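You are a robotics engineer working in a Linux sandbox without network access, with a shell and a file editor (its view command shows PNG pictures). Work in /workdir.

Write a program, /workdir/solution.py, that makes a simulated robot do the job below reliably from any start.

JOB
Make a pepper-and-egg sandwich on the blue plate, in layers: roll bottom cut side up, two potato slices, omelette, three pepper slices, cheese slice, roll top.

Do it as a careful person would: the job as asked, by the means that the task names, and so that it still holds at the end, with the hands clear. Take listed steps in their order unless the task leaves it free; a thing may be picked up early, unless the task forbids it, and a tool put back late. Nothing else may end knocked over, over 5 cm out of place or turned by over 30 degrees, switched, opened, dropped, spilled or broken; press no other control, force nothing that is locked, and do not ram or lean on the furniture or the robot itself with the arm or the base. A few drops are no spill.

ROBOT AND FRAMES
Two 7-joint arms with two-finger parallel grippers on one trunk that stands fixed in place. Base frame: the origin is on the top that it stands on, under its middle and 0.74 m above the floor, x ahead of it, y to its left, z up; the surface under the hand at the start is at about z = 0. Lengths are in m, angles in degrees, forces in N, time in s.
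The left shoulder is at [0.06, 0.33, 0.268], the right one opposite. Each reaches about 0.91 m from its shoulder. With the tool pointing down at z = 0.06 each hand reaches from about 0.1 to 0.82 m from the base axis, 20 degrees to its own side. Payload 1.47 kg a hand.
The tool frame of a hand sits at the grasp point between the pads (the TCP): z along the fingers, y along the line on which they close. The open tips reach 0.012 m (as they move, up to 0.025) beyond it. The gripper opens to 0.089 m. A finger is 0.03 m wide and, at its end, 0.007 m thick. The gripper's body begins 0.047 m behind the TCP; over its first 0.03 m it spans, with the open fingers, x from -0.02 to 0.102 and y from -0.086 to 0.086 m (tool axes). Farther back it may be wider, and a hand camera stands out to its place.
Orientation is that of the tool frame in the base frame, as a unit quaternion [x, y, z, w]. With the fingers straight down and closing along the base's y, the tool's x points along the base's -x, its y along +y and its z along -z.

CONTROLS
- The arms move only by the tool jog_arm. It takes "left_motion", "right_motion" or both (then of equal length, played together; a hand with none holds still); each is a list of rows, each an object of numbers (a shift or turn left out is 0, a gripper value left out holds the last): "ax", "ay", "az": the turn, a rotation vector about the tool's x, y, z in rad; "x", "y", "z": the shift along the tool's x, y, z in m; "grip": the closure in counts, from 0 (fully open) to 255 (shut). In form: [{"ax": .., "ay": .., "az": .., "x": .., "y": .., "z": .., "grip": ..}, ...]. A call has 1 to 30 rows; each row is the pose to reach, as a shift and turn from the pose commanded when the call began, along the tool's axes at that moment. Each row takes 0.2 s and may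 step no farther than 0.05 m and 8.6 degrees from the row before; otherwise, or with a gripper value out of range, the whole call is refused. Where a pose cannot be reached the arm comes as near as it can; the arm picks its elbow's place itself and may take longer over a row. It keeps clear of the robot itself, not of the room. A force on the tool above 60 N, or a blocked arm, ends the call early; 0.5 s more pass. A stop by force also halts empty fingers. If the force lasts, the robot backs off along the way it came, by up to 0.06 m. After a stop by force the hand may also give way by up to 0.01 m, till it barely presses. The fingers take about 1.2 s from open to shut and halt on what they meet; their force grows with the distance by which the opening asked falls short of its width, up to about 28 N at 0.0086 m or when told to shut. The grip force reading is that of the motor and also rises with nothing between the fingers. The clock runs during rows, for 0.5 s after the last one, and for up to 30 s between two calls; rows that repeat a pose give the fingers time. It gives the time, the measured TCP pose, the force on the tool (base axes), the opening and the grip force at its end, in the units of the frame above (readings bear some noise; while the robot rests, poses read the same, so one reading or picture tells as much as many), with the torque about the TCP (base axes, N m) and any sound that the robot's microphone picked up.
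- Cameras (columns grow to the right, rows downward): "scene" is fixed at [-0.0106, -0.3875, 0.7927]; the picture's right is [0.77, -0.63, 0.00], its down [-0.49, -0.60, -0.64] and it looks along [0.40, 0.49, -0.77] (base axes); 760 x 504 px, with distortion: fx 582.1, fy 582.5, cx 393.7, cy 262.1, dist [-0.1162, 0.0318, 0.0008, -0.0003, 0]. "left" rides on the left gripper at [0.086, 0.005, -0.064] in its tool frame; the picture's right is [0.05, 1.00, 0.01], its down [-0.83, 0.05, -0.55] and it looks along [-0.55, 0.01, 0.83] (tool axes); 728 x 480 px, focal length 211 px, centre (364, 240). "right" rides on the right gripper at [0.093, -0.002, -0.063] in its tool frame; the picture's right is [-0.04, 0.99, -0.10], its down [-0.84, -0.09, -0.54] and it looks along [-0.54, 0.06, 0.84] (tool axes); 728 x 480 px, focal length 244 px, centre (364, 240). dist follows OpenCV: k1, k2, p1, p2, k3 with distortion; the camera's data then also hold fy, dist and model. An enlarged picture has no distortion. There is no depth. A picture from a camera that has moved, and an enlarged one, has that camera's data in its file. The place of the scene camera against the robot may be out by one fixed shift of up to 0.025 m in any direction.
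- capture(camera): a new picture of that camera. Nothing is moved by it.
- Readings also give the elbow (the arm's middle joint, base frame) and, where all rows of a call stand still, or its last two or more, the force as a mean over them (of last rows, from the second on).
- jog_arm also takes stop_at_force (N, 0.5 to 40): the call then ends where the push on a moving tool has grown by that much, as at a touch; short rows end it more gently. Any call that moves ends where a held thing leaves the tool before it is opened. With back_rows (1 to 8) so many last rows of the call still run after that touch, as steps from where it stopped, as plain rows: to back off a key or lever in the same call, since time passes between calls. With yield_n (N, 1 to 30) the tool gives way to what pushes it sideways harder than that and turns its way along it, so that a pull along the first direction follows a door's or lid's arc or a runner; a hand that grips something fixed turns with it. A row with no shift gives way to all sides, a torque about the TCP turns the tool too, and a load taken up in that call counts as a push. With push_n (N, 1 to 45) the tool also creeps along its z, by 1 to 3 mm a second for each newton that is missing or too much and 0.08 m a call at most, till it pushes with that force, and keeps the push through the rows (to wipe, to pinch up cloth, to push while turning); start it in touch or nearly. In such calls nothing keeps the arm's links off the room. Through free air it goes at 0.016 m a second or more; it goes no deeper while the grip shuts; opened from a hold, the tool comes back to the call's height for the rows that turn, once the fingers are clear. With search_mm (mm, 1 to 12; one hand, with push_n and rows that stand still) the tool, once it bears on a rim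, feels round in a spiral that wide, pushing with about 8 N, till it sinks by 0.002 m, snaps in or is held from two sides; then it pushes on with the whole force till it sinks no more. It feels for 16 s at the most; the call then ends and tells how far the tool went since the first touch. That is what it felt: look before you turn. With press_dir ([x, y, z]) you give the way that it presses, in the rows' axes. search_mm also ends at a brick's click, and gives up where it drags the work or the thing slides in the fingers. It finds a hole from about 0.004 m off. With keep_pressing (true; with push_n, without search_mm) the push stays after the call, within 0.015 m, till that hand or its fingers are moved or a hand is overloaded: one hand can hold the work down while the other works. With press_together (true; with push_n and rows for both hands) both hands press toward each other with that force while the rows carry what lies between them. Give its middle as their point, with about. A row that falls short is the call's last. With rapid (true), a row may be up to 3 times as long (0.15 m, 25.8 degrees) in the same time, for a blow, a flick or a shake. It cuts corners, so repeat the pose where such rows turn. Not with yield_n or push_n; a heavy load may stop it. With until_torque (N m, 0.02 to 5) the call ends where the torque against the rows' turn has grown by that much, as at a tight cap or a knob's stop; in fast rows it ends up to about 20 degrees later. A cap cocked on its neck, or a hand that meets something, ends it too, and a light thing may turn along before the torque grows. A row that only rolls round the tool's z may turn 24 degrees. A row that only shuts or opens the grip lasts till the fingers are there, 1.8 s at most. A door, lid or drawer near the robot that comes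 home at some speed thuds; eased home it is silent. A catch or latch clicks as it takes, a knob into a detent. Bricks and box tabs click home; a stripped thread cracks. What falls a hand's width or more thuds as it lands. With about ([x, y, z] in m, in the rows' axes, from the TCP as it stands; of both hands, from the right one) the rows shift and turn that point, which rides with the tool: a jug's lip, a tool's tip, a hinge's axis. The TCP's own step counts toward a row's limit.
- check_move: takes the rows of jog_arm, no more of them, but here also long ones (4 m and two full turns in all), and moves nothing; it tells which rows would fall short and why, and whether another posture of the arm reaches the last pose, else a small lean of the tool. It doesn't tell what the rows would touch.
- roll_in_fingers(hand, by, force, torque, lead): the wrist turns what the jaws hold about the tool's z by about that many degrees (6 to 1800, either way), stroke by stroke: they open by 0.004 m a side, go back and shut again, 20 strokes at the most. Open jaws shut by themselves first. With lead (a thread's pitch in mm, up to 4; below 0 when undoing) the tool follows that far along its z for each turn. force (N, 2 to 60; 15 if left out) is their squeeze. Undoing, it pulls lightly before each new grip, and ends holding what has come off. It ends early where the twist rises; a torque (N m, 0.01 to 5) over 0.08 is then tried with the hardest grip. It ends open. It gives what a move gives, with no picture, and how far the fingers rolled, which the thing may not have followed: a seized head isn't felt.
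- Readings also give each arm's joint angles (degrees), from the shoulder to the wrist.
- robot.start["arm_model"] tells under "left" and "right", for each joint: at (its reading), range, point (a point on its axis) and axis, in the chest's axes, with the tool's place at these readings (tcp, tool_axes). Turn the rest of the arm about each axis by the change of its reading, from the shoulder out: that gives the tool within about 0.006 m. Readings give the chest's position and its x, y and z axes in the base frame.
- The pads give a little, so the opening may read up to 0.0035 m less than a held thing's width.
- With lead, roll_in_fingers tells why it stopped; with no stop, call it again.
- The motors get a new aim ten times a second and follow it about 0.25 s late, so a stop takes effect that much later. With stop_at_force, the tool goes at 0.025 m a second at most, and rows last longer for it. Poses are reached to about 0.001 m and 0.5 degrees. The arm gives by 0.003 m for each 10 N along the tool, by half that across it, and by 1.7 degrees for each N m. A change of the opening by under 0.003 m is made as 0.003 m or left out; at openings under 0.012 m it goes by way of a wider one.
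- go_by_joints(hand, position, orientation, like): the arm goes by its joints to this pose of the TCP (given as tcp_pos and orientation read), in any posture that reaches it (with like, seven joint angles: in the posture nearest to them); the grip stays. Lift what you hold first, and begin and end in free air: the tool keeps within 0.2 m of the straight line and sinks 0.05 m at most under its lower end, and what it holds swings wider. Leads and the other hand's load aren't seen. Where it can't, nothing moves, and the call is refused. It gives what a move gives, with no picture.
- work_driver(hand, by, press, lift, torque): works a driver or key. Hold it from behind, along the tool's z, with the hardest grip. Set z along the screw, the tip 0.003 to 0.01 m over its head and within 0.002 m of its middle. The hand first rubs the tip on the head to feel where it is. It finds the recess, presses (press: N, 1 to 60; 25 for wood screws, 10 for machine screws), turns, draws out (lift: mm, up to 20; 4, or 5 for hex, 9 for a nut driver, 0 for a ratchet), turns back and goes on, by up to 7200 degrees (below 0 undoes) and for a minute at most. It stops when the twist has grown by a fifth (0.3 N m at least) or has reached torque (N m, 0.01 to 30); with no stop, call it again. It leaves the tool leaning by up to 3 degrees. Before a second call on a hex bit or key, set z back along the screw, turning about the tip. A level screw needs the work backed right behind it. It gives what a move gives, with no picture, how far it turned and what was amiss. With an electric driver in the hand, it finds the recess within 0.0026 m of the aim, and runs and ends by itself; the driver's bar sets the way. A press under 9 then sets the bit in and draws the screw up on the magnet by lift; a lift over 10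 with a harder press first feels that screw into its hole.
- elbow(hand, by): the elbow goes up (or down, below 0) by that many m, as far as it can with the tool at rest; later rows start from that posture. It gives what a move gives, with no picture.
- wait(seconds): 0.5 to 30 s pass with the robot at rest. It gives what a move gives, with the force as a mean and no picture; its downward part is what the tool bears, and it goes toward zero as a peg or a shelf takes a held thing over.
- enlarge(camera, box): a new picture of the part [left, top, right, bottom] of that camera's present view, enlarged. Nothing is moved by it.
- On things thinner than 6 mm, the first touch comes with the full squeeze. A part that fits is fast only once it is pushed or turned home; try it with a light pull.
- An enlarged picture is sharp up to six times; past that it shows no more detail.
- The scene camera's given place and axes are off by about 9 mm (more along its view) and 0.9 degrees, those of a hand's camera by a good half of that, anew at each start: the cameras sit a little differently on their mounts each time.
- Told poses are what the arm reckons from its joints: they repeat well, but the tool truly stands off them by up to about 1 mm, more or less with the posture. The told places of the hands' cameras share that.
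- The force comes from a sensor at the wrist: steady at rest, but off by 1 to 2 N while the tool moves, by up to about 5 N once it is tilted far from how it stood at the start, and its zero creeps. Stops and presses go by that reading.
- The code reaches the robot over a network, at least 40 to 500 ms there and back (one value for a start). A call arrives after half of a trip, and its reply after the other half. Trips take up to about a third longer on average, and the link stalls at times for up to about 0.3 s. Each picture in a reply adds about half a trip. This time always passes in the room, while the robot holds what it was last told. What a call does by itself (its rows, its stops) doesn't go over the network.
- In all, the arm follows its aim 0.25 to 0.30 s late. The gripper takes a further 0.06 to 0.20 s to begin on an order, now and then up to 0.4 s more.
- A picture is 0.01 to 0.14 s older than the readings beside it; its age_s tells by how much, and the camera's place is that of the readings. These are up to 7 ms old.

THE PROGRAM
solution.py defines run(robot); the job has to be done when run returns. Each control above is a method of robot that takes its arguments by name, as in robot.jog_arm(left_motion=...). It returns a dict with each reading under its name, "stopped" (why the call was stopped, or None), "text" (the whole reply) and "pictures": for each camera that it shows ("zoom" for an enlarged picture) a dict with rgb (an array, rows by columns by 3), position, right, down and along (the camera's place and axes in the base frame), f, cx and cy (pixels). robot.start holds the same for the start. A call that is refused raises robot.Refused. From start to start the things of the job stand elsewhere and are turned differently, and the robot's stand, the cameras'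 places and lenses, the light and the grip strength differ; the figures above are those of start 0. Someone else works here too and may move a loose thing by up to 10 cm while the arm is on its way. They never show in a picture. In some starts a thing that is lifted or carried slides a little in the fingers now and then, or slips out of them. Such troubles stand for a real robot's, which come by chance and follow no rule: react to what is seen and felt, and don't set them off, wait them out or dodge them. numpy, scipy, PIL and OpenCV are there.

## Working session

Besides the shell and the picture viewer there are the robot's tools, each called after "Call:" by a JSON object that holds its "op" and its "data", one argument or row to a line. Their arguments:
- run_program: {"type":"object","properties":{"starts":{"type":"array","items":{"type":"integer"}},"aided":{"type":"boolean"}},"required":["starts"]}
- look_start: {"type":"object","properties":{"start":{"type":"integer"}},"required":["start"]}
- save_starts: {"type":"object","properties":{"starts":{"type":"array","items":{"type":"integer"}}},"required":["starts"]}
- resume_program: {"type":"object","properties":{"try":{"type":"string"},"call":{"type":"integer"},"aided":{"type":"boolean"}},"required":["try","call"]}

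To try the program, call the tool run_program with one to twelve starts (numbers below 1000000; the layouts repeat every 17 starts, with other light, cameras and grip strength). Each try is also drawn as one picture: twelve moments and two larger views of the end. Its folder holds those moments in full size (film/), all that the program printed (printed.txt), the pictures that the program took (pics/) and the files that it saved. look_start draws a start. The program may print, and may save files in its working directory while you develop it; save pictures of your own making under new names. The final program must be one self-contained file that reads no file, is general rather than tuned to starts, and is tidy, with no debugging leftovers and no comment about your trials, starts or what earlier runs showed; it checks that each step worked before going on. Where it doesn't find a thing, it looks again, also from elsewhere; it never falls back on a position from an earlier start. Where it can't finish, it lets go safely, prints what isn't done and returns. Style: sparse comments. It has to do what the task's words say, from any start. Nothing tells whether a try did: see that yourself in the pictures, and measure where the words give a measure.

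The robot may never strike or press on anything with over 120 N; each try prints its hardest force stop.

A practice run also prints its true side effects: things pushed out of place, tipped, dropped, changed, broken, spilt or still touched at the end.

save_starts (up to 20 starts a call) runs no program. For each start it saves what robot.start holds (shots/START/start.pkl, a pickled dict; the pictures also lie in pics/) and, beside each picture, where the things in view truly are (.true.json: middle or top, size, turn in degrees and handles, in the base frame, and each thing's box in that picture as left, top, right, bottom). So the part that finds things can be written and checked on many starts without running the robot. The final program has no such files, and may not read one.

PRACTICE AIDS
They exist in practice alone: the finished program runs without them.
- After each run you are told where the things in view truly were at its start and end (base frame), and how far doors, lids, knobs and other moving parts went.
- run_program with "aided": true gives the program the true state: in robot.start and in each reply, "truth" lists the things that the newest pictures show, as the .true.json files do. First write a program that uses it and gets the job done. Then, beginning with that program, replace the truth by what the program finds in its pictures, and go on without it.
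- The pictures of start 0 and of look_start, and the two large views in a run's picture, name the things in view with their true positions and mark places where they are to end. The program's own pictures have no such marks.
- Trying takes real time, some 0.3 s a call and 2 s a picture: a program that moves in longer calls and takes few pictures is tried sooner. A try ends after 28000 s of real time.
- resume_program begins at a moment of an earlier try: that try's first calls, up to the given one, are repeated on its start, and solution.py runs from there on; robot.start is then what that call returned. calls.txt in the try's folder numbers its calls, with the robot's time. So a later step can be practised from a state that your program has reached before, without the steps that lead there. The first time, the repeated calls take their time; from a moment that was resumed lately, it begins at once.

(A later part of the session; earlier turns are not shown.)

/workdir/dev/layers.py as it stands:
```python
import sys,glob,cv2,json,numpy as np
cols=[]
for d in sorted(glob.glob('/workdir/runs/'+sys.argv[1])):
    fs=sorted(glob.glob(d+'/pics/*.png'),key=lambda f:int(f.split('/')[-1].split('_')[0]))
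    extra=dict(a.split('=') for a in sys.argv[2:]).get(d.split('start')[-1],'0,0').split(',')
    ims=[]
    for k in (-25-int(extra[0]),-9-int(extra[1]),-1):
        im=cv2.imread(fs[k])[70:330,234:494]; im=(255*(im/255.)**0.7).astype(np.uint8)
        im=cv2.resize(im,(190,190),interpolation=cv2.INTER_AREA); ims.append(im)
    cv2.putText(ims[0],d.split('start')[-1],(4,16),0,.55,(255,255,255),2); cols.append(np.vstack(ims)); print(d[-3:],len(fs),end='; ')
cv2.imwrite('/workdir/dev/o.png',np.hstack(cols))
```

View /workdir/dev/layers103.png

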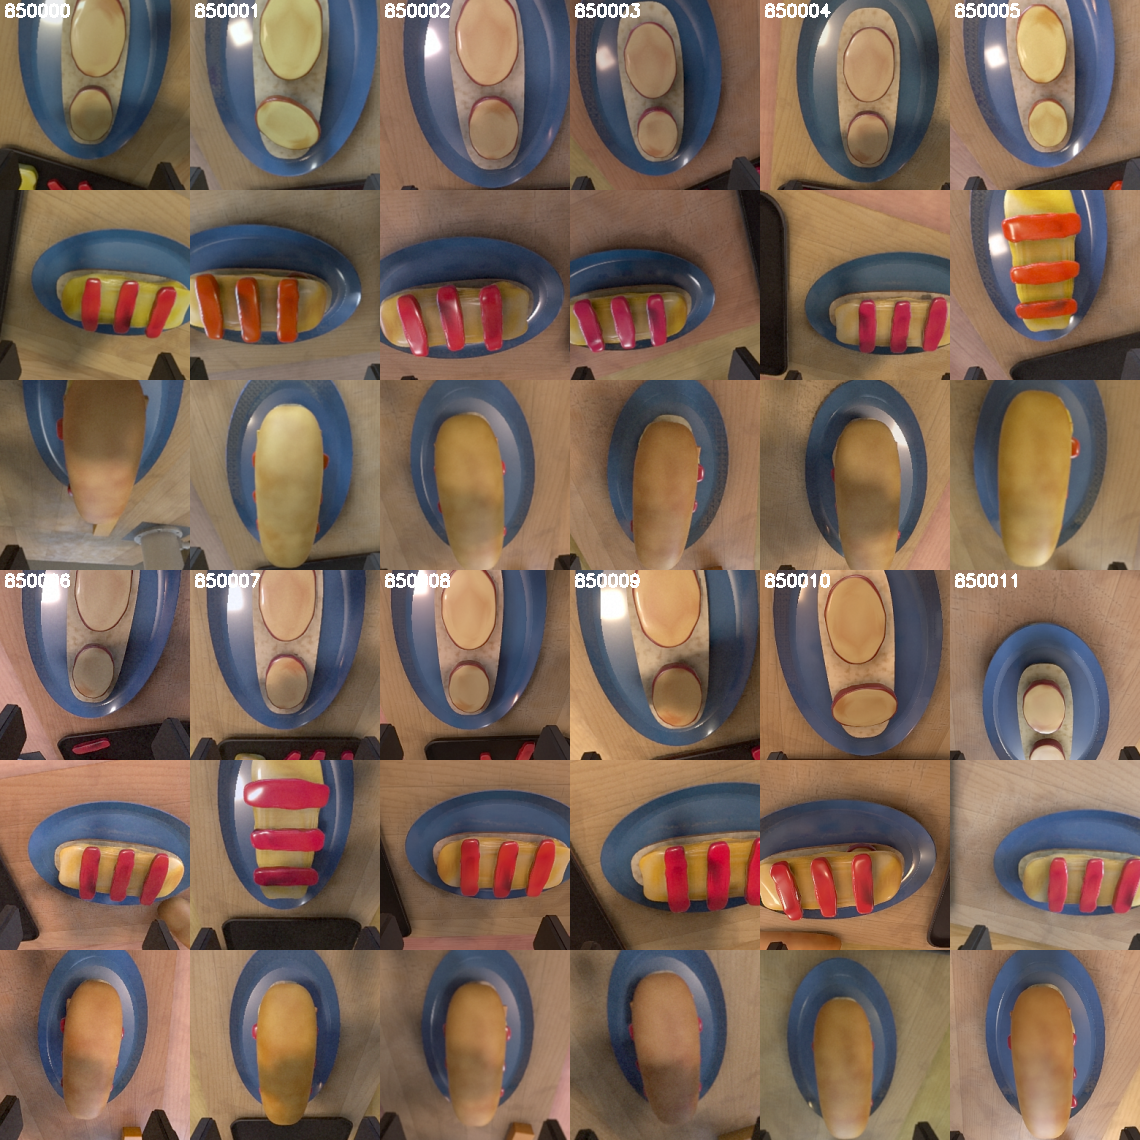

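Call:
{"op": "run_program", "data": {
  "starts": [850012,850013,850014,850015,850016,41877,162903,298114,503629,689240,877351,953708]
}}

```text
start 850012: the program ran to its end; ended at 602 s after 312 calls; force stops 0; side effects: none; picture: runs/104_start850012/film.png
truly, at the start (base frame, m): roll bottom middle [0.489, 0.071, 0.008], turned 96.0 degrees; potato slice middle [0.295, -0.342, 0.015], turned -78.0 degrees; potato slice middle [0.37, -0.341, 0.015], turned -88.0 degrees; omelette middle [0.225, -0.268, 0.017], turned -88.0 degrees; roasted pepper slice middle [0.295, -0.217, 0.014], turned -78.0 degrees; roasted pepper slice middle [0.349, -0.186, 0.014], turned -110.0 degrees; roasted pepper slice middle [0.38, -0.235, 0.014], turned -92.0 degrees; cheese slice middle [0.224, 0.213, 0.033], turned 12.0 degrees; roll top middle [0.402, 0.28, 0.019], turned -64.0 degrees; blue oval plate middle [0.297, -0.009, 0.014], turned -85.0 degrees; black griddle middle [0.291, -0.26, 0.012], turned 87.0 degrees; beech cutting board middle [0.314, -0.03, -0.001], turned -91.0 degrees; cheddar block middle [0.226, 0.216, 0.018], turned 18.0 degrees
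truly, at the end (base frame, m): roll bottom middle [0.297, -0.009, 0.018], turned 95.0 degrees; potato slice middle [0.293, 0.029, 0.033], turned -84.0 degrees; omelette middle [0.298, -0.011, 0.046], turned -85.0 degrees; roasted pepper slice middle [0.291, 0.028, 0.058], turned -175.0 degrees; roasted pepper slice middle [0.301, -0.041, 0.058], turned 5.0 degrees; roasted pepper slice middle [0.296, -0.007, 0.058], turned -175.0 degrees; roll top middle [0.298, -0.01, 0.081], turned -86.0 degrees; blue oval plate middle [0.297, -0.009, 0.014], turned -85.0 degrees; black griddle middle [0.291, -0.26, 0.012], turned 87.0 degrees; beech cutting board middle [0.314, -0.03, -0.001], turned -91.0 degrees; cheddar block middle [0.225, 0.216, 0.018], turned 17.0 degrees
Trying again: the roll top slipped out of the fingers.

start 850013: the program ran to its end; ended at 660 s after 345 calls; force stops 0; side effects: none; picture: runs/104_start850013/film.png
truly, at the start (base frame, m): roll bottom middle [0.517, 0.211, 0.008], turned -73.0 degrees; potato slice middle [0.359, -0.336, 0.021], turned 146.0 degrees; potato slice middle [0.453, -0.311, 0.021], turned -156.0 degrees; omelette middle [0.292, -0.249, 0.023], turned -102.0 degrees; roasted pepper slice middle [0.357, -0.212, 0.02], turned -93.0 degrees; roasted pepper slice middle [0.405, -0.199, 0.02], turned -73.0 degrees; roasted pepper slice middle [0.456, -0.203, 0.02], turned 102.0 degrees; cheese slice middle [0.254, 0.196, 0.037], turned 2.0 degrees; roll top middle [0.382, 0.247, 0.025], turned 123.0 degrees; blue oval plate middle [0.315, -0.001, 0.02], turned -97.0 degrees; black griddle middle [0.356, -0.261, 0.019], turned 91.0 degrees; beech cutting board middle [0.346, -0.041, 0.006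], turned -87.0 degrees; cheddar block middle [0.25, 0.197, 0.023], turned -152.0 degrees
truly, at the end (base frame, m): roll bottom middle [0.315, -0.001, 0.025], turned -97.0 degrees; potato slice middle [0.311, -0.036, 0.039], turned 137.0 degrees; omelette middle [0.316, -0.002, 0.052], turned -97.0 degrees; roasted pepper slice middle [0.313, -0.035, 0.063], turned -7.0 degrees; roasted pepper slice middle [0.321, 0.035, 0.063], turned -7.0 degrees; roasted pepper slice middle [0.315, 0.0, 0.063], turned 173.0 degrees; roll top middle [0.316, -0.001, 0.086], turned 83.0 degrees; blue oval plate middle [0.315, -0.001, 0.02], turned -97.0 degrees; black griddle middle [0.356, -0.261, 0.019], turned 91.0 degrees; beech cutting board middle [0.346, -0.041, 0.006], turned -87.0 degrees; cheddar block middle [0.25, 0.197, 0.023], turned -152.0 degrees
Trying again: the roll bottom has something in the fingers' way.
Trying again: the cheese slice is no longer where it was seen.
Trying again: the cheese slice is no longer where it was seen.

start 850014: the program ran to its end; ended at 548 s after 275 calls; force stops 0; side effects: none; picture: runs/104_start850014/film.png
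truly, at the start (base frame, m): roll bottom middle [0.436, 0.239, 0.012], turned -35.0 degrees; potato slice middle [0.343, -0.29, 0.013], turned -120.0 degrees; potato slice middle [0.41, -0.312, 0.013], turned -22.0 degrees; omelette middle [0.253, -0.256, 0.015], turned 89.0 degrees; roasted pepper slice middle [0.319, -0.198, 0.012], turned -82.0 degrees; roasted pepper slice middle [0.367, -0.191, 0.012], turned 112.0 degrees; roasted pepper slice middle [0.418, -0.155, 0.012], turned 105.0 degrees; cheese slice middle [0.229, 0.207, 0.03], turned 113.0 degrees; roll top middle [0.317, 0.23, 0.017], turned 98.0 degrees; blue oval plate middle [0.283, 0.022, 0.012], turned -102.0 degrees; black griddle middle [0.322, -0.243, 0.01], turned 97.0 degrees; cheddar block middle [0.224, 0.208, 0.015], turned 107.0 degrees; beech cutting board middle [0.312, -0.016, -0.002], turned -88.0 degrees
truly, at the end (base frame, m): roll bottom middle [0.284, 0.022, 0.017], turned -101.0 degrees; potato slice middle [0.292, 0.059, 0.031], turned 170.0 degrees; potato slice middle [0.277, -0.011, 0.031], turned -100.0 degrees; omelette middle [0.284, 0.025, 0.044], turned 78.0 degrees; roasted pepper slice middle [0.294, 0.057, 0.056], turned -11.0 degrees; roasted pepper slice middle [0.284, 0.023, 0.056], turned -11.0 degrees; roasted pepper slice middle [0.278, -0.012, 0.056], turned -12.0 degrees; cheese slice middle [0.284, 0.023, 0.063], turned -102.0 degrees; roll top middle [0.285, 0.023, 0.079], turned 79.0 degrees; blue oval plate middle [0.283, 0.022, 0.012], turned -102.0 degrees; black griddle middle [0.322, -0.243, 0.01], turned 97.0 degrees; cheddar block middle [0.224, 0.208, 0.015], turned 107.0 degrees; beech cutting board middle [0.312, -0.016, -0.002],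 turned -88.0 degrees

start 850015: the program ran to its end; ended at 549 s after 279 calls; force stops 0; side effects: none; picture: runs/104_start850015/film.png
truly, at the start (base frame, m): roll bottom middle [0.471, 0.027, 0.011], turned -93.0 degrees; potato slice middle [0.421, -0.306, 0.012], turned 12.0 degrees; potato slice middle [0.504, -0.287, 0.012], turned -14.0 degrees; omelette middle [0.327, -0.256, 0.014], turned -88.0 degrees; roasted pepper slice middle [0.369, -0.179, 0.011], turned -43.0 degrees; roasted pepper slice middle [0.432, -0.179, 0.011], turned -68.0 degrees; roasted pepper slice middle [0.475, -0.165, 0.011], turned 138.0 degrees; cheese slice middle [0.232, 0.188, 0.027], turned 111.0 degrees; roll top middle [0.316, 0.263, 0.016], turned -35.0 degrees; blue oval plate middle [0.34, -0.004, 0.011], turned -79.0 degrees; black griddle middle [0.397, -0.254, 0.009], turned 101.0 degrees; cheddar block middle [0.228, 0.187, 0.013], turned -84.0 degrees; beech cutting board middle [0.38, -0.036, -0.003], turned -82.0 degrees
truly, at the end (base frame, m): roll bottom middle [0.341, -0.004, 0.016], turned -79.0 degrees; potato slice middle [0.335, 0.031, 0.029], turned 102.0 degrees; potato slice middle [0.348, -0.04, 0.029], turned -77.0 degrees; omelette middle [0.342, -0.005, 0.042], turned -79.0 degrees; roasted pepper slice middle [0.335, 0.031, 0.054], turned 11.0 degrees; roasted pepper slice middle [0.348, -0.042, 0.054], turned 11.0 degrees; roasted pepper slice middle [0.339, -0.005, 0.054], turned -170.0 degrees; cheese slice middle [0.341, -0.005, 0.061], turned 101.0 degrees; roll top middle [0.341, -0.005, 0.077], turned -79.0 degrees; blue oval plate middle [0.34, -0.004, 0.011], turned -79.0 degrees; black griddle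 middle [0.397, -0.254, 0.009], turned 101.0 degrees; cheddar block middle [0.228, 0.187, 0.013], turned -84.0 degrees; beech cutting board middle [0.38, -0.036, -0.003], turned -82.0 degrees

start 850016: the program ran to its end; ended at 499 s after 285 calls; force stops 0; side effects: none; picture: runs/104_start850016/film.png
truly, at the start (base frame, m): roll bottom middle [0.55, 0.145, 0.01], turned 51.0 degrees; potato slice middle [0.336, -0.313, 0.015], turned 149.0 degrees; potato slice middle [0.411, -0.296, 0.015], turned -28.0 degrees; omelette middle [0.264, -0.225, 0.016], turned -98.0 degrees; roasted pepper slice middle [0.349, -0.164, 0.013], turned 68.0 degrees; roasted pepper slice middle [0.382, -0.189, 0.013], turned 47.0 degrees; roasted pepper slice middle [0.438, -0.199, 0.013], turned -150.0 degrees; cheese slice middle [0.3, 0.245, 0.033], turned -104.0 degrees; roll top middle [0.4, 0.252, 0.019], turned -84.0 degrees; blue oval plate middle [0.341, 0.025, 0.014], turned -92.0 degrees; black griddle middle [0.334, -0.233, 0.011], turned 84.0 degrees; cheddar block middle [0.296, 0.247, 0.018], turned 84.0 degrees; beech cutting board middle [0.362, -0.008, 0.0], turned -96.0 degrees
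truly, at the end (base frame, m): roll bottom middle [0.344, 0.026, 0.019], turned -92.0 degrees; potato slice middle [0.342, -0.012, 0.033], turned 88.0 degrees; omelette middle [0.343, 0.025, 0.046], turned -92.0 degrees; roasted pepper slice middle [0.343, 0.027, 0.058], turned 178.0 degrees; roasted pepper slice middle [0.342, -0.011, 0.058], turned 178.0 degrees; roasted pepper slice middle [0.344, 0.062, 0.058], turned -2.0 degrees; cheese slice middle [0.344, 0.024, 0.065], turned -92.0 degrees; roll top middle [0.342, 0.025, 0.081], turned -92.0 degrees; blue oval plate middle [0.341, 0.025, 0.014], turned -92.0 degrees; black griddle middle [0.334, -0.233, 0.011], turned 84.0 degrees; cheddar block middle [0.296, 0.247, 0.018], turned 84.0 degrees; beech cutting board middle [0.362, -0.008, 0.0], turned -96.0 degrees

start 41877: the program ran to its end; ended at 570 s after 345 calls; force stops 0; side effects: none; picture: runs/104_start41877/film.png
truly, at the start (base frame, m): roll bottom middle [0.313, -0.407, 0.023], turned -173.0 degrees; potato slice middle [0.339, -0.327, 0.019], turned 120.0 degrees; potato slice middle [0.381, -0.26, 0.019], turned -76.0 degrees; omelette middle [0.393, 0.209, 0.018], turned -85.0 degrees; roasted pepper slice middle [0.25, -0.348, 0.019], turned -4.0 degrees; roasted pepper slice middle [0.261, -0.308, 0.019], turned -15.0 degrees; roasted pepper slice middle [0.251, -0.246, 0.019], turned 9.0 degrees; cheese slice middle [0.274, 0.156, 0.037], turned -108.0 degrees; roll top middle [0.459, 0.037, 0.024], turned -149.0 degrees; blue oval plate middle [0.301, -0.067, 0.019], turned -110.0 degrees; beech cutting board middle [0.336, -0.081, 0.004], turned -95.0 degrees; black griddle middle [0.305, -0.34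, 0.016], turned 177.0 degrees; cheddar block middle [0.276, 0.161, 0.022], turned 78.0 degrees
truly, at the end (base frame, m): roll bottom middle [0.302, -0.066, 0.024], turned -110.0 degrees; potato slice middle [0.288, -0.103, 0.038], turned -108.0 degrees; omelette middle [0.302, -0.065, 0.05], turned -110.0 degrees; roasted pepper slice middle [0.312, -0.032, 0.062], turned 160.0 degrees; roasted pepper slice middle [0.302, -0.066, 0.062], turned -20.0 degrees; roasted pepper slice middle [0.29, -0.099, 0.062], turned -21.0 degrees; cheese slice middle [0.302, -0.066, 0.069], turned -111.0 degrees; roll top middle [0.301, -0.065, 0.085], turned -110.0 degrees; blue oval plate middle [0.301, -0.067, 0.019], turned -110.0 degrees; beech cutting board middle [0.336, -0.081, 0.004], turned -95.0 degrees; black griddle middle [0.305, -0.34, 0.016], turned 177.0 degrees; cheddar block middle [0.276, 0.161, 0.022], turned 78.0 degrees
Trying again: the roll bottom has something in the fingers' way.
Trying again: the roll top slipped out of the fingers.

start 162903: the program ran to its end; ended at 697 s after 331 calls; force stops 0; side effects: none; picture: runs/104_start162903/film.png
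truly, at the start (base frame, m): roll bottom middle [0.574, 0.147, 0.013], turned -176.0 degrees; potato slice middle [0.363, -0.298, 0.019], turned -179.0 degrees; potato slice middle [0.44, -0.31, 0.019], turned -26.0 degrees; omelette middle [0.298, -0.248, 0.021], turned -98.0 degrees; roasted pepper slice middle [0.367, -0.201, 0.018], turned -54.0 degrees; roasted pepper slice middle [0.414, -0.192, 0.018], turned -79.0 degrees; roasted pepper slice middle [0.46, -0.199, 0.018], turned 125.0 degrees; cheese slice middle [0.3, 0.225, 0.038], turned -174.0 degrees; roll top middle [0.55, 0.281, 0.022], turned -11.0 degrees; blue oval plate middle [0.357, -0.006, 0.018], turned -105.0 degrees; cheddar block middle [0.3, 0.231, 0.022], turned -173.0 degrees; black griddle middle [0.364, -0.255, 0.016], turned 84.0 degrees; beech cutting board middle [0.376, -0.019, 0.004], turned -94.0 degrees
truly, at the end (base frame, m): roll bottom middle [0.357, -0.007, 0.023], turned 75.0 degrees; omelette middle [0.357, -0.008, 0.05], turned -104.0 degrees; roasted pepper slice middle [0.367, 0.027, 0.062], turned -14.0 degrees; roasted pepper slice middle [0.349, -0.043, 0.062], turned -14.0 degrees; roasted pepper slice middle [0.358, -0.008, 0.062], turned 165.0 degrees; cheese slice middle [0.357, -0.006, 0.069], turned -104.0 degrees; roll top middle [0.357, -0.008, 0.085], turned -104.0 degrees; blue oval plate middle [0.357, -0.006, 0.018], turned -105.0 degrees; cheddar block middle [0.3, 0.231, 0.022], turned -173.0 degrees; black griddle middle [0.364, -0.255, 0.016], turned 84.0 degrees; beech cutting board middle [0.376, -0.019, 0.004], turned -94.0 degrees
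Trying again: the omelette is no longer where it was seen.

start 298114: the program ran to its end; ended at 589 s after 306 calls; force stops 0; side effects: none; picture: runs/104_start298114/film.png
truly, at the start (base frame, m): roll bottom middle [0.471, -0.017, 0.008], turned -88.0 degrees; potato slice middle [0.287, -0.359, 0.021], turned 34.0 degrees; potato slice middle [0.385, -0.368, 0.021], turned -12.0 degrees; omelette middle [0.219, -0.293, 0.023], turned -87.0 degrees; roasted pepper slice middle [0.292, -0.241, 0.02], turned -95.0 degrees; roasted pepper slice middle [0.339, -0.252, 0.02], turned 118.0 degrees; roasted pepper slice middle [0.385, -0.236, 0.02], turned 116.0 degrees; cheese slice middle [0.197, 0.18, 0.036], turned -93.0 degrees; roll top middle [0.272, 0.179, 0.025], turned 80.0 degrees; blue oval plate middle [0.261, -0.046, 0.02], turned -91.0 degrees; black griddle middle [0.29, -0.293, 0.018], turned 89.0 degrees; beech cutting board middle [0.289, -0.065, 0.006], turned -91.0 degrees; cheddar block middle [0.202, 0.182, 0.023], turned 89.0 degrees
truly, at the end (base frame, m): roll bottom middle [0.263, -0.047, 0.025], turned -90.0 degrees; potato slice middle [0.263, -0.01, 0.038], turned 91.0 degrees; potato slice middle [0.263, -0.082, 0.038], turned 90.0 degrees; omelette middle [0.262, -0.047, 0.051], turned -91.0 degrees; roasted pepper slice middle [0.263, -0.045, 0.063], turned -1.0 degrees; roasted pepper slice middle [0.263, -0.011, 0.063], turned 0.0 degrees; roasted pepper slice middle [0.263, -0.081, 0.063], turned -1.0 degrees; cheese slice middle [0.263, -0.047, 0.069], turned -90.0 degrees; roll top middle [0.263, -0.046, 0.085], turned 90.0 degrees; blue oval plate middle [0.261, -0.046, 0.02], turned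 -91.0 degrees; black griddle middle [0.29, -0.293, 0.018], turned 89.0 degrees; beech cutting board middle [0.289, -0.065, 0.006], turned -91.0 degrees; cheddar block middle [0.202, 0.182, 0.023], turned 89.0 degrees
Trying again: the roll bottom has something in the fingers' way.

start 503629: the program ran to its end; ended at 629 s after 304 calls; force stops 0; side effects: none; picture: runs/104_start503629/film.png
truly, at the start (base frame, m): roll bottom middle [0.531, 0.015, 0.007], turned 113.0 degrees; potato slice middle [0.413, -0.276, 0.012], turned 68.0 degrees; potato slice middle [0.427, -0.2, 0.012], turned -121.0 degrees; omelette middle [0.343, -0.354, 0.014], turned -168.0 degrees; roasted pepper slice middle [0.287, -0.29, 0.011], turned -15.0 degrees; roasted pepper slice middle [0.284, -0.24, 0.011], turned 180.0 degrees; roasted pepper slice middle [0.294, -0.191, 0.011], turned 168.0 degrees; cheese slice middle [0.297, 0.199, 0.029], turned -174.0 degrees; roll top middle [0.465, 0.294, 0.016], turned -10.0 degrees; blue oval plate middle [0.322, -0.023, 0.011], turned -76.0 degrees; black griddle middle [0.363, -0.284, 0.009], turned -177.0 degrees; beech cutting board middle [0.366, -0.052, -0.004], turned -93.0 degrees; cheddar block middle [0.294, 0.194, 0.014], turned 161.0 degrees
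truly, at the end (base frame, m): roll bottom middle [0.322, -0.024, 0.015], turned 104.0 degrees; potato slice middle [0.331, -0.059, 0.029], turned -74.0 degrees; omelette middle [0.322, -0.024, 0.042], turned -76.0 degrees; roasted pepper slice middle [0.321, -0.024, 0.054], turned -166.0 degrees; roasted pepper slice middle [0.313, 0.01, 0.054], turned 15.0 degrees; roasted pepper slice middle [0.33, -0.058, 0.054], turned -166.0 degrees; cheese slice middle [0.321, -0.023, 0.062], turned -76.0 degrees; roll top middle [0.321, -0.024, 0.078], turned -76.0 degrees; blue oval plate middle [0.322, -0.023, 0.011], turned -76.0 degrees; black griddle middle [0.363, -0.284, 0.009], turned -177.0 degrees; beech cutting board middle [0.366, -0.052, -0.004], turned -93.0 degrees; cheddar block middle [0.294, 0.194, 0.014], turned 161.0 degrees
Trying again: the omelette has something in the fingers' way.

start 689240: the program ran to its end; ended at 565 s after 316 calls; force stops 0; side effects: none; picture: runs/104_start689240/film.png
truly, at the start (base frame, m): roll bottom middle [0.574, 0.147, 0.013], turned -176.0 degrees; potato slice middle [0.363, -0.298, 0.019], turned -179.0 degrees; potato slice middle [0.44, -0.31, 0.019], turned -26.0 degrees; omelette middle [0.298, -0.248, 0.021], turned -98.0 degrees; roasted pepper slice middle [0.367, -0.201, 0.018], turned -54.0 degrees; roasted pepper slice middle [0.414, -0.192, 0.018], turned -79.0 degrees; roasted pepper slice middle [0.46, -0.199, 0.018], turned 125.0 degrees; cheese slice middle [0.3, 0.225, 0.038], turned -174.0 degrees; roll top middle [0.55, 0.281, 0.022], turned -11.0 degrees; blue oval plate middle [0.357, -0.006, 0.018], turned -105.0 degrees; black griddle middle [0.364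, -0.255, 0.016], turned 84.0 degrees; beech cutting board middle [0.376, -0.019, 0.004], turned -94.0 degrees; cheddar block middle [0.3, 0.231, 0.022], turned -173.0 degrees
truly, at the end (base frame, m): roll bottom middle [0.356, -0.006, 0.023], turned 75.0 degrees; potato slice middle [0.347, -0.041, 0.037], turned -103.0 degrees; omelette middle [0.356, -0.008, 0.05], turned -105.0 degrees; roasted pepper slice middle [0.368, 0.029, 0.062], turned -15.0 degrees; roasted pepper slice middle [0.35, -0.039, 0.062], turned -14.0 degrees; roasted pepper slice middle [0.357, -0.004, 0.062], turned 166.0 degrees; cheese slice middle [0.355, -0.005, 0.069], turned -105.0 degrees; roll top middle [0.356, -0.005, 0.085], turned 75.0 degrees; blue oval plate middle [0.357, -0.006, 0.018], turned -105.0 degrees; black griddle middle [0.364, -0.255, 0.016], turned 84.0 degrees; beech cutting board middle [0.376, -0.019, 0.004], turned -94.0 degrees; cheddar block middle [0.3, 0.231, 0.022], turned -173.0 degrees
Trying again: the cheese slice slipped out of the fingers.

start 877351: the program ran to its end; ended at 757 s after 370 calls; force stops 0; side effects: none; picture: runs/104_start877351/film.png
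truly, at the start (base frame, m): roll bottom middle [0.471, 0.027, 0.011], turned -93.0 degrees; potato slice middle [0.421, -0.306, 0.012], turned 12.0 degrees; potato slice middle [0.504, -0.287, 0.012], turned -14.0 degrees; omelette middle [0.327, -0.256, 0.014], turned -88.0 degrees; roasted pepper slice middle [0.369, -0.179, 0.011], turned -43.0 degrees; roasted pepper slice middle [0.432, -0.179, 0.011], turned -68.0 degrees; roasted pepper slice middle [0.475, -0.165, 0.011], turned 138.0 degrees; cheese slice middle [0.232, 0.188, 0.027], turned 111.0 degrees; roll top middle [0.316, 0.263, 0.016], turned -35.0 degrees; blue oval plate middle [0.34, -0.004, 0.011], turned -79.0 degrees; black griddle middle [0.397, -0.254, 0.009], turned 101.0 degrees; beech cutting board middle [0.38, -0.036, -0.003], turned -82.0 degrees; cheddar block middle [0.228, 0.187, 0.013], turned -84.0 degrees
truly, at the end (base frame, m): roll bottom middle [0.339, -0.003, 0.016], turned -79.0 degrees; potato slice middle [0.347, -0.036, 0.029], turned -77.0 degrees; omelette middle [0.34, -0.003, 0.042], turned -79.0 degrees; roasted pepper slice middle [0.336, 0.033, 0.054], turned 10.0 degrees; roasted pepper slice middle [0.342, -0.001, 0.054], turned 9.0 degrees; roasted pepper slice middle [0.345, -0.032, 0.053], turned -169.0 degrees; cheese slice middle [0.341, -0.002, 0.061], turned -80.0 degrees; roll top middle [0.339, -0.005, 0.077], turned -80.0 degrees; blue oval plate middle [0.34, -0.004, 0.011], turned -79.0 degrees; black griddle middle [0.397, -0.254, 0.009], turned 101.0 degrees; beech cutting board middle [0.38, -0.036, -0.003], turned -82.0 degrees; cheddar block middle [0.228, 0.187, 0.013], turned -84.0 degrees
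Trying again: the potato slice is no longer where it was seen.
Trying again: the pepper slice was not caught.
Trying again: the pepper slice is not seen where it was laid.
Trying again: the cheese slice is no longer where it was seen.

start 953708: the program ran to its end; ended at 527 s after 277 calls; force stops 0; side effects: none; picture: runs/104_start953708/film.png
truly, at the start (base frame, m): roll bottom middle [0.3, -0.315, 0.018], turned 101.0 degrees; potato slice middle [0.373, -0.325, 0.015], turned 73.0 degrees; potato slice middle [0.454, -0.351, 0.015], turned -55.0 degrees; omelette middle [0.415, 0.083, 0.013], turned 96.0 degrees; roasted pepper slice middle [0.345, -0.257, 0.014], turned -76.0 degrees; roasted pepper slice middle [0.405, -0.223, 0.014], turned -90.0 degrees; roasted pepper slice middle [0.439, -0.242, 0.014], turned -84.0 degrees; cheese slice middle [0.198, 0.132, 0.033], turned 88.0 degrees; roll top middle [0.385, 0.281, 0.019], turned 87.0 degrees; blue oval plate middle [0.296, -0.049, 0.014], turned -85.0 degrees; beech cutting board middle [0.326, -0.075, 0.0], turned -83.0 degrees; black griddle middle [0.36, -0.295, 0.012], turned 97.0 degrees; cheddar block middle [0.201, 0.132, 0.018], turned -94.0 degrees
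truly, at the end (base frame, m): roll bottom middle [0.296, -0.048, 0.019], turned 94.0 degrees; potato slice middle [0.294, -0.013, 0.033], turned 95.0 degrees; potato slice middle [0.298, -0.084, 0.033], turned -84.0 degrees; omelette middle [0.296, -0.048, 0.046], turned 94.0 degrees; roasted pepper slice middle [0.292, -0.013, 0.058], turned -176.0 degrees; roasted pepper slice middle [0.299, -0.085, 0.058], turned 5.0 degrees; roasted pepper slice middle [0.297, -0.05, 0.058], turned 4.0 degrees; cheese slice middle [0.296, -0.049, 0.065], turned 93.0 degrees; roll top middle [0.296, -0.048, 0.081], turned 94.0 degrees; blue oval plate middle [0.296, -0.049, 0.014], turned -85.0 degrees; beech cutting board middle [0.326, -0.075, 0.0], turned -83.0 degrees; black griddle middle [0.36, -0.295, 0.012], turned 97.0 degrees; cheddar block middle [0.201, 0.132, 0.018], turned -94.0 degrees
```

```bash
cd /workdir; python3 dev/layers.py '104*' 850012=5,5 850013=8,8 41877=5,5 162903=12,0 503629=4,0 689240=5,5 877351=16,4; python3 - <<'E'
import cv2,numpy as np,glob
im=cv2.imread('/workdir/dev/o.png'); w=im.shape[1]//2
cv2.imwrite('/workdir/dev/layers104.png',np.vstack([im[:,:w],im[:,w:]]))
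fs=sorted(glob.glob('/workdir/runs/104_start877351/pics/*.png'))
ims=[]
for f in fs[33:57]:
    a=cv2.imread(f)[60:460,164:564]; a=(255*(a/255.)**0.7).astype(np.uint8); a=cv2.resize(a,(210,210),interpolation=cv2.INTER_AREA)
    cv2.putText(a,f.split('/')[-1][:-4],(4,16),0,.5,(255,255,255),1); ims.append(a)
cv2.imwrite('/workdir/dev/pep877351.png',np.vstack([np.hstack(ims[i:i+6]) for i in range(0,24,6)]))
E
```

```text
903 61; 114 53; 877 58; 629 53; 240 54; 012 54; 013 63; 014 49; 015 49; 016 49; 351 66; 708 49; 
```

View /workdir/dev/layers104.png

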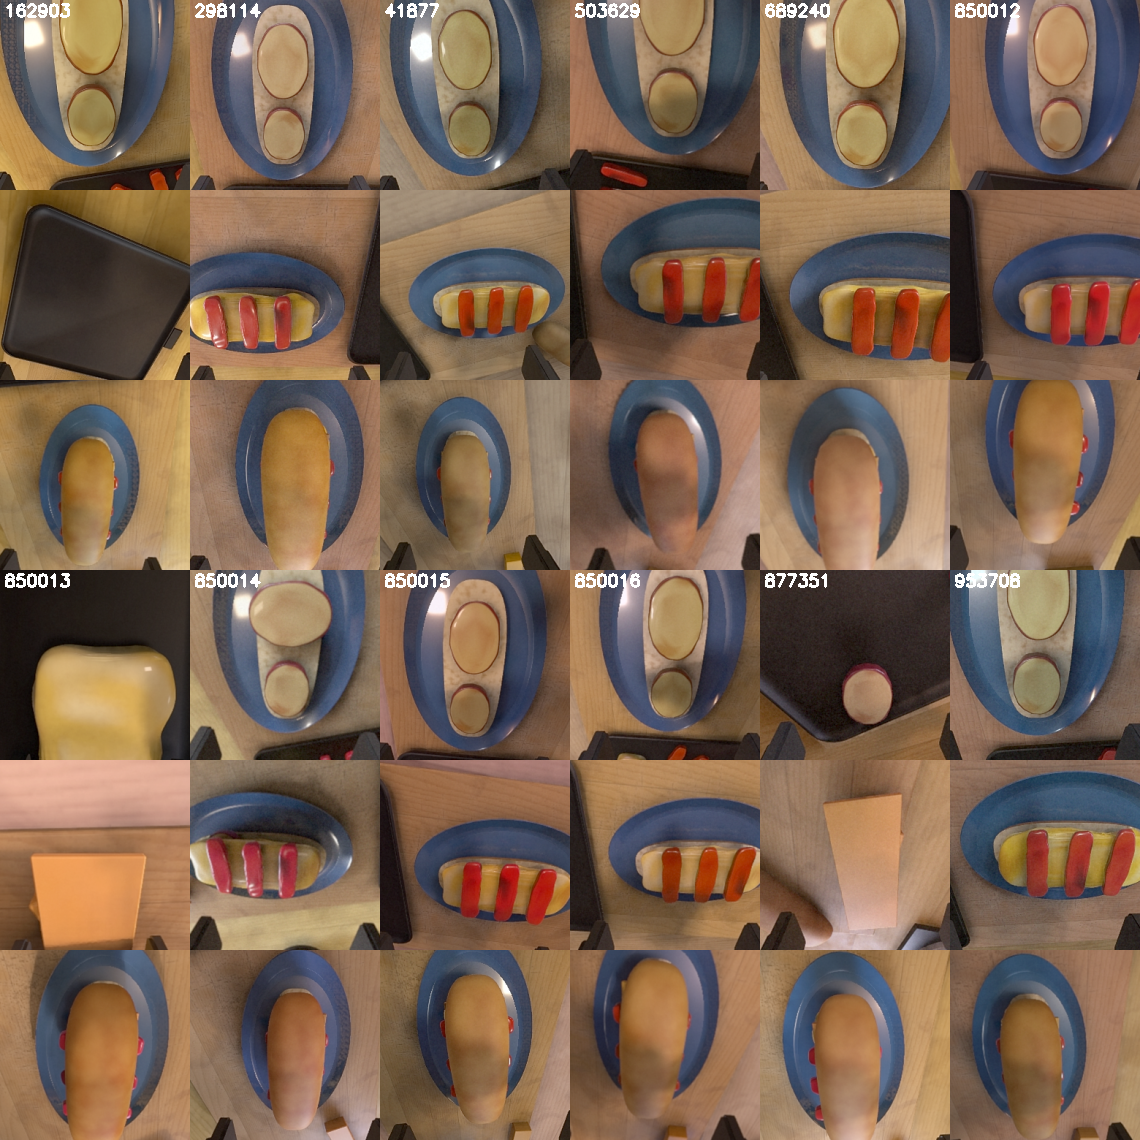

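View /workdir/dev/pep877351.png

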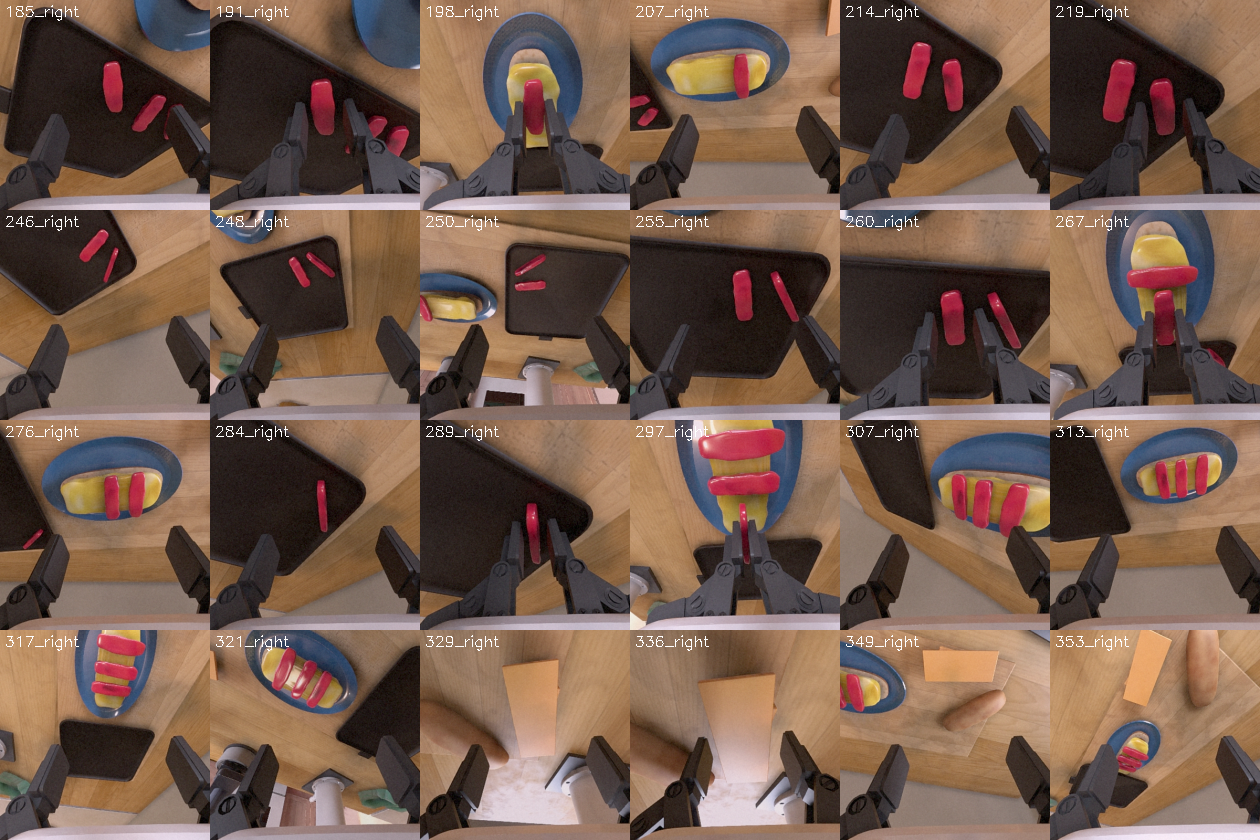

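```bash
cd /workdir; python3 - <<'E'
import cv2,numpy as np,glob
rows=[]
for s,idx in (('162903',(24,44,48,52,56,60)),('850013',(28,44,46,51,58,62)),('877351',(28,49,54,57,61,65))):
    fs=sorted(glob.glob(f'/workdir/runs/104_start{s}/pics/*.png')); ims=[]
    for k in idx:
        a=cv2.imread(fs[k])[50:390,194:534]; a=(255*(a/255.)**0.8).astype(np.uint8); a=cv2.resize(a,(210,210),interpolation=cv2.INTER_AREA)
        cv2.putText(a,s+' '+fs[k].split('/')[-1][:-4],(4,16),0,.5,(255,255,255),1); ims.append(a)
    rows.append(np.hstack(ims))
cv2.imwrite('/workdir/dev/rest104.png',np.vstack(rows))
E
cmp solution.py dev/final_103.txt && cmp solution.py runs/104_start953708/solution.py && echo "solution.py is the version that ran"; grep -n 'print(' solution.py; grep -l slipped runs/10[34]_*/printed.txt | wc -l; cat runs/10[34]_*/printed.txt | sort | uniq -c; grep -l "fingers' way" runs/10[34]_*/printed.txt | wc -l; grep -l "no longer" runs/10[34]_*/printed.txt | wc -l
```

```text
solution.py is the version that ran
1243:                print(f"Trying again: {setback}.")
1256:        print(f"Not finished: {trouble}. Still to be laid: {', '.join(PARTS[part][0].name for part in cook.to_do())}.")
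1260:        print(f"The hands are not back at their resting places: {trouble}.")
6
      3 Trying again: the cheese slice is no longer where it was seen.
      4 Trying again: the cheese slice slipped out of the fingers.
      2 Trying again: the cheese slice was hemmed in.
      1 Trying again: the omelette has something in the fingers' way.
      1 Trying again: the omelette is no longer where it was seen.
      2 Trying again: the pepper slice has something in the fingers' way.
      1 Trying again: the pepper slice is no longer where it was seen.
      1 Trying again: the pepper slice is not seen where it was laid.
      1 Trying again: the pepper slice was not caught.
      1 Trying again: the potato slice is no longer where it was seen.
      1 Trying again: the potato slice slipped out of the fingers.
      5 Trying again: the roll bottom has something in the fingers' way.
      1 Trying again: the roll bottom is no longer where it was seen.
      1 Trying again: the roll top is no longer where it was seen.
      3 Trying again: the roll top slipped out of the fingers.
7
6
```

View /workdir/dev/rest104.png

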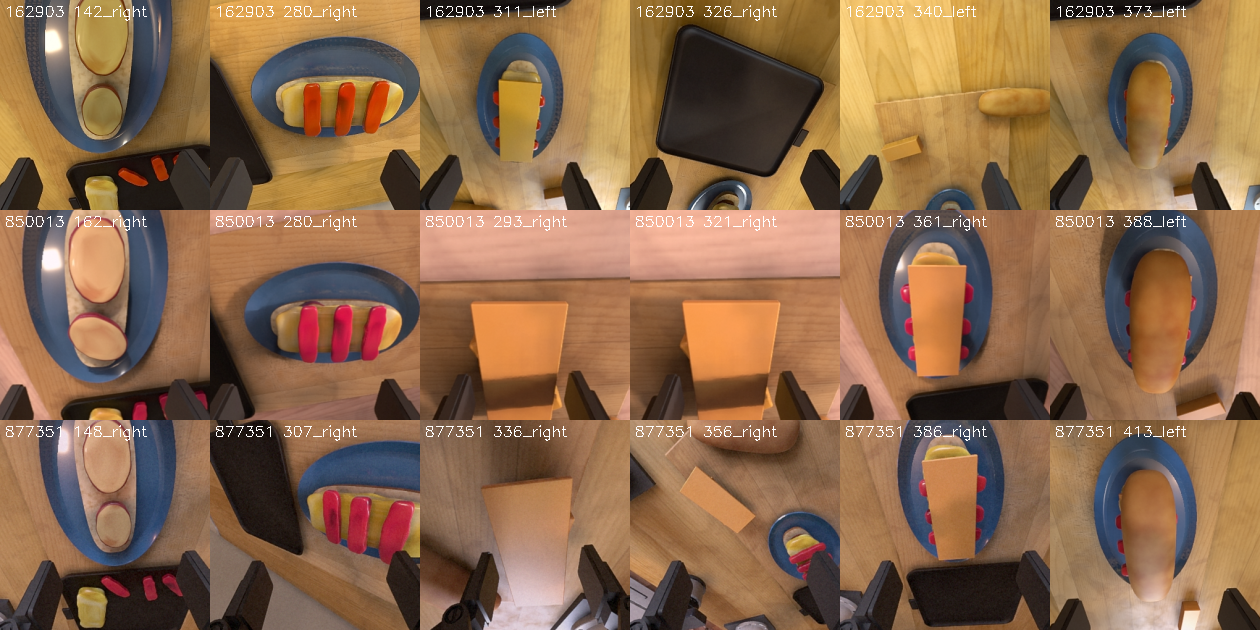

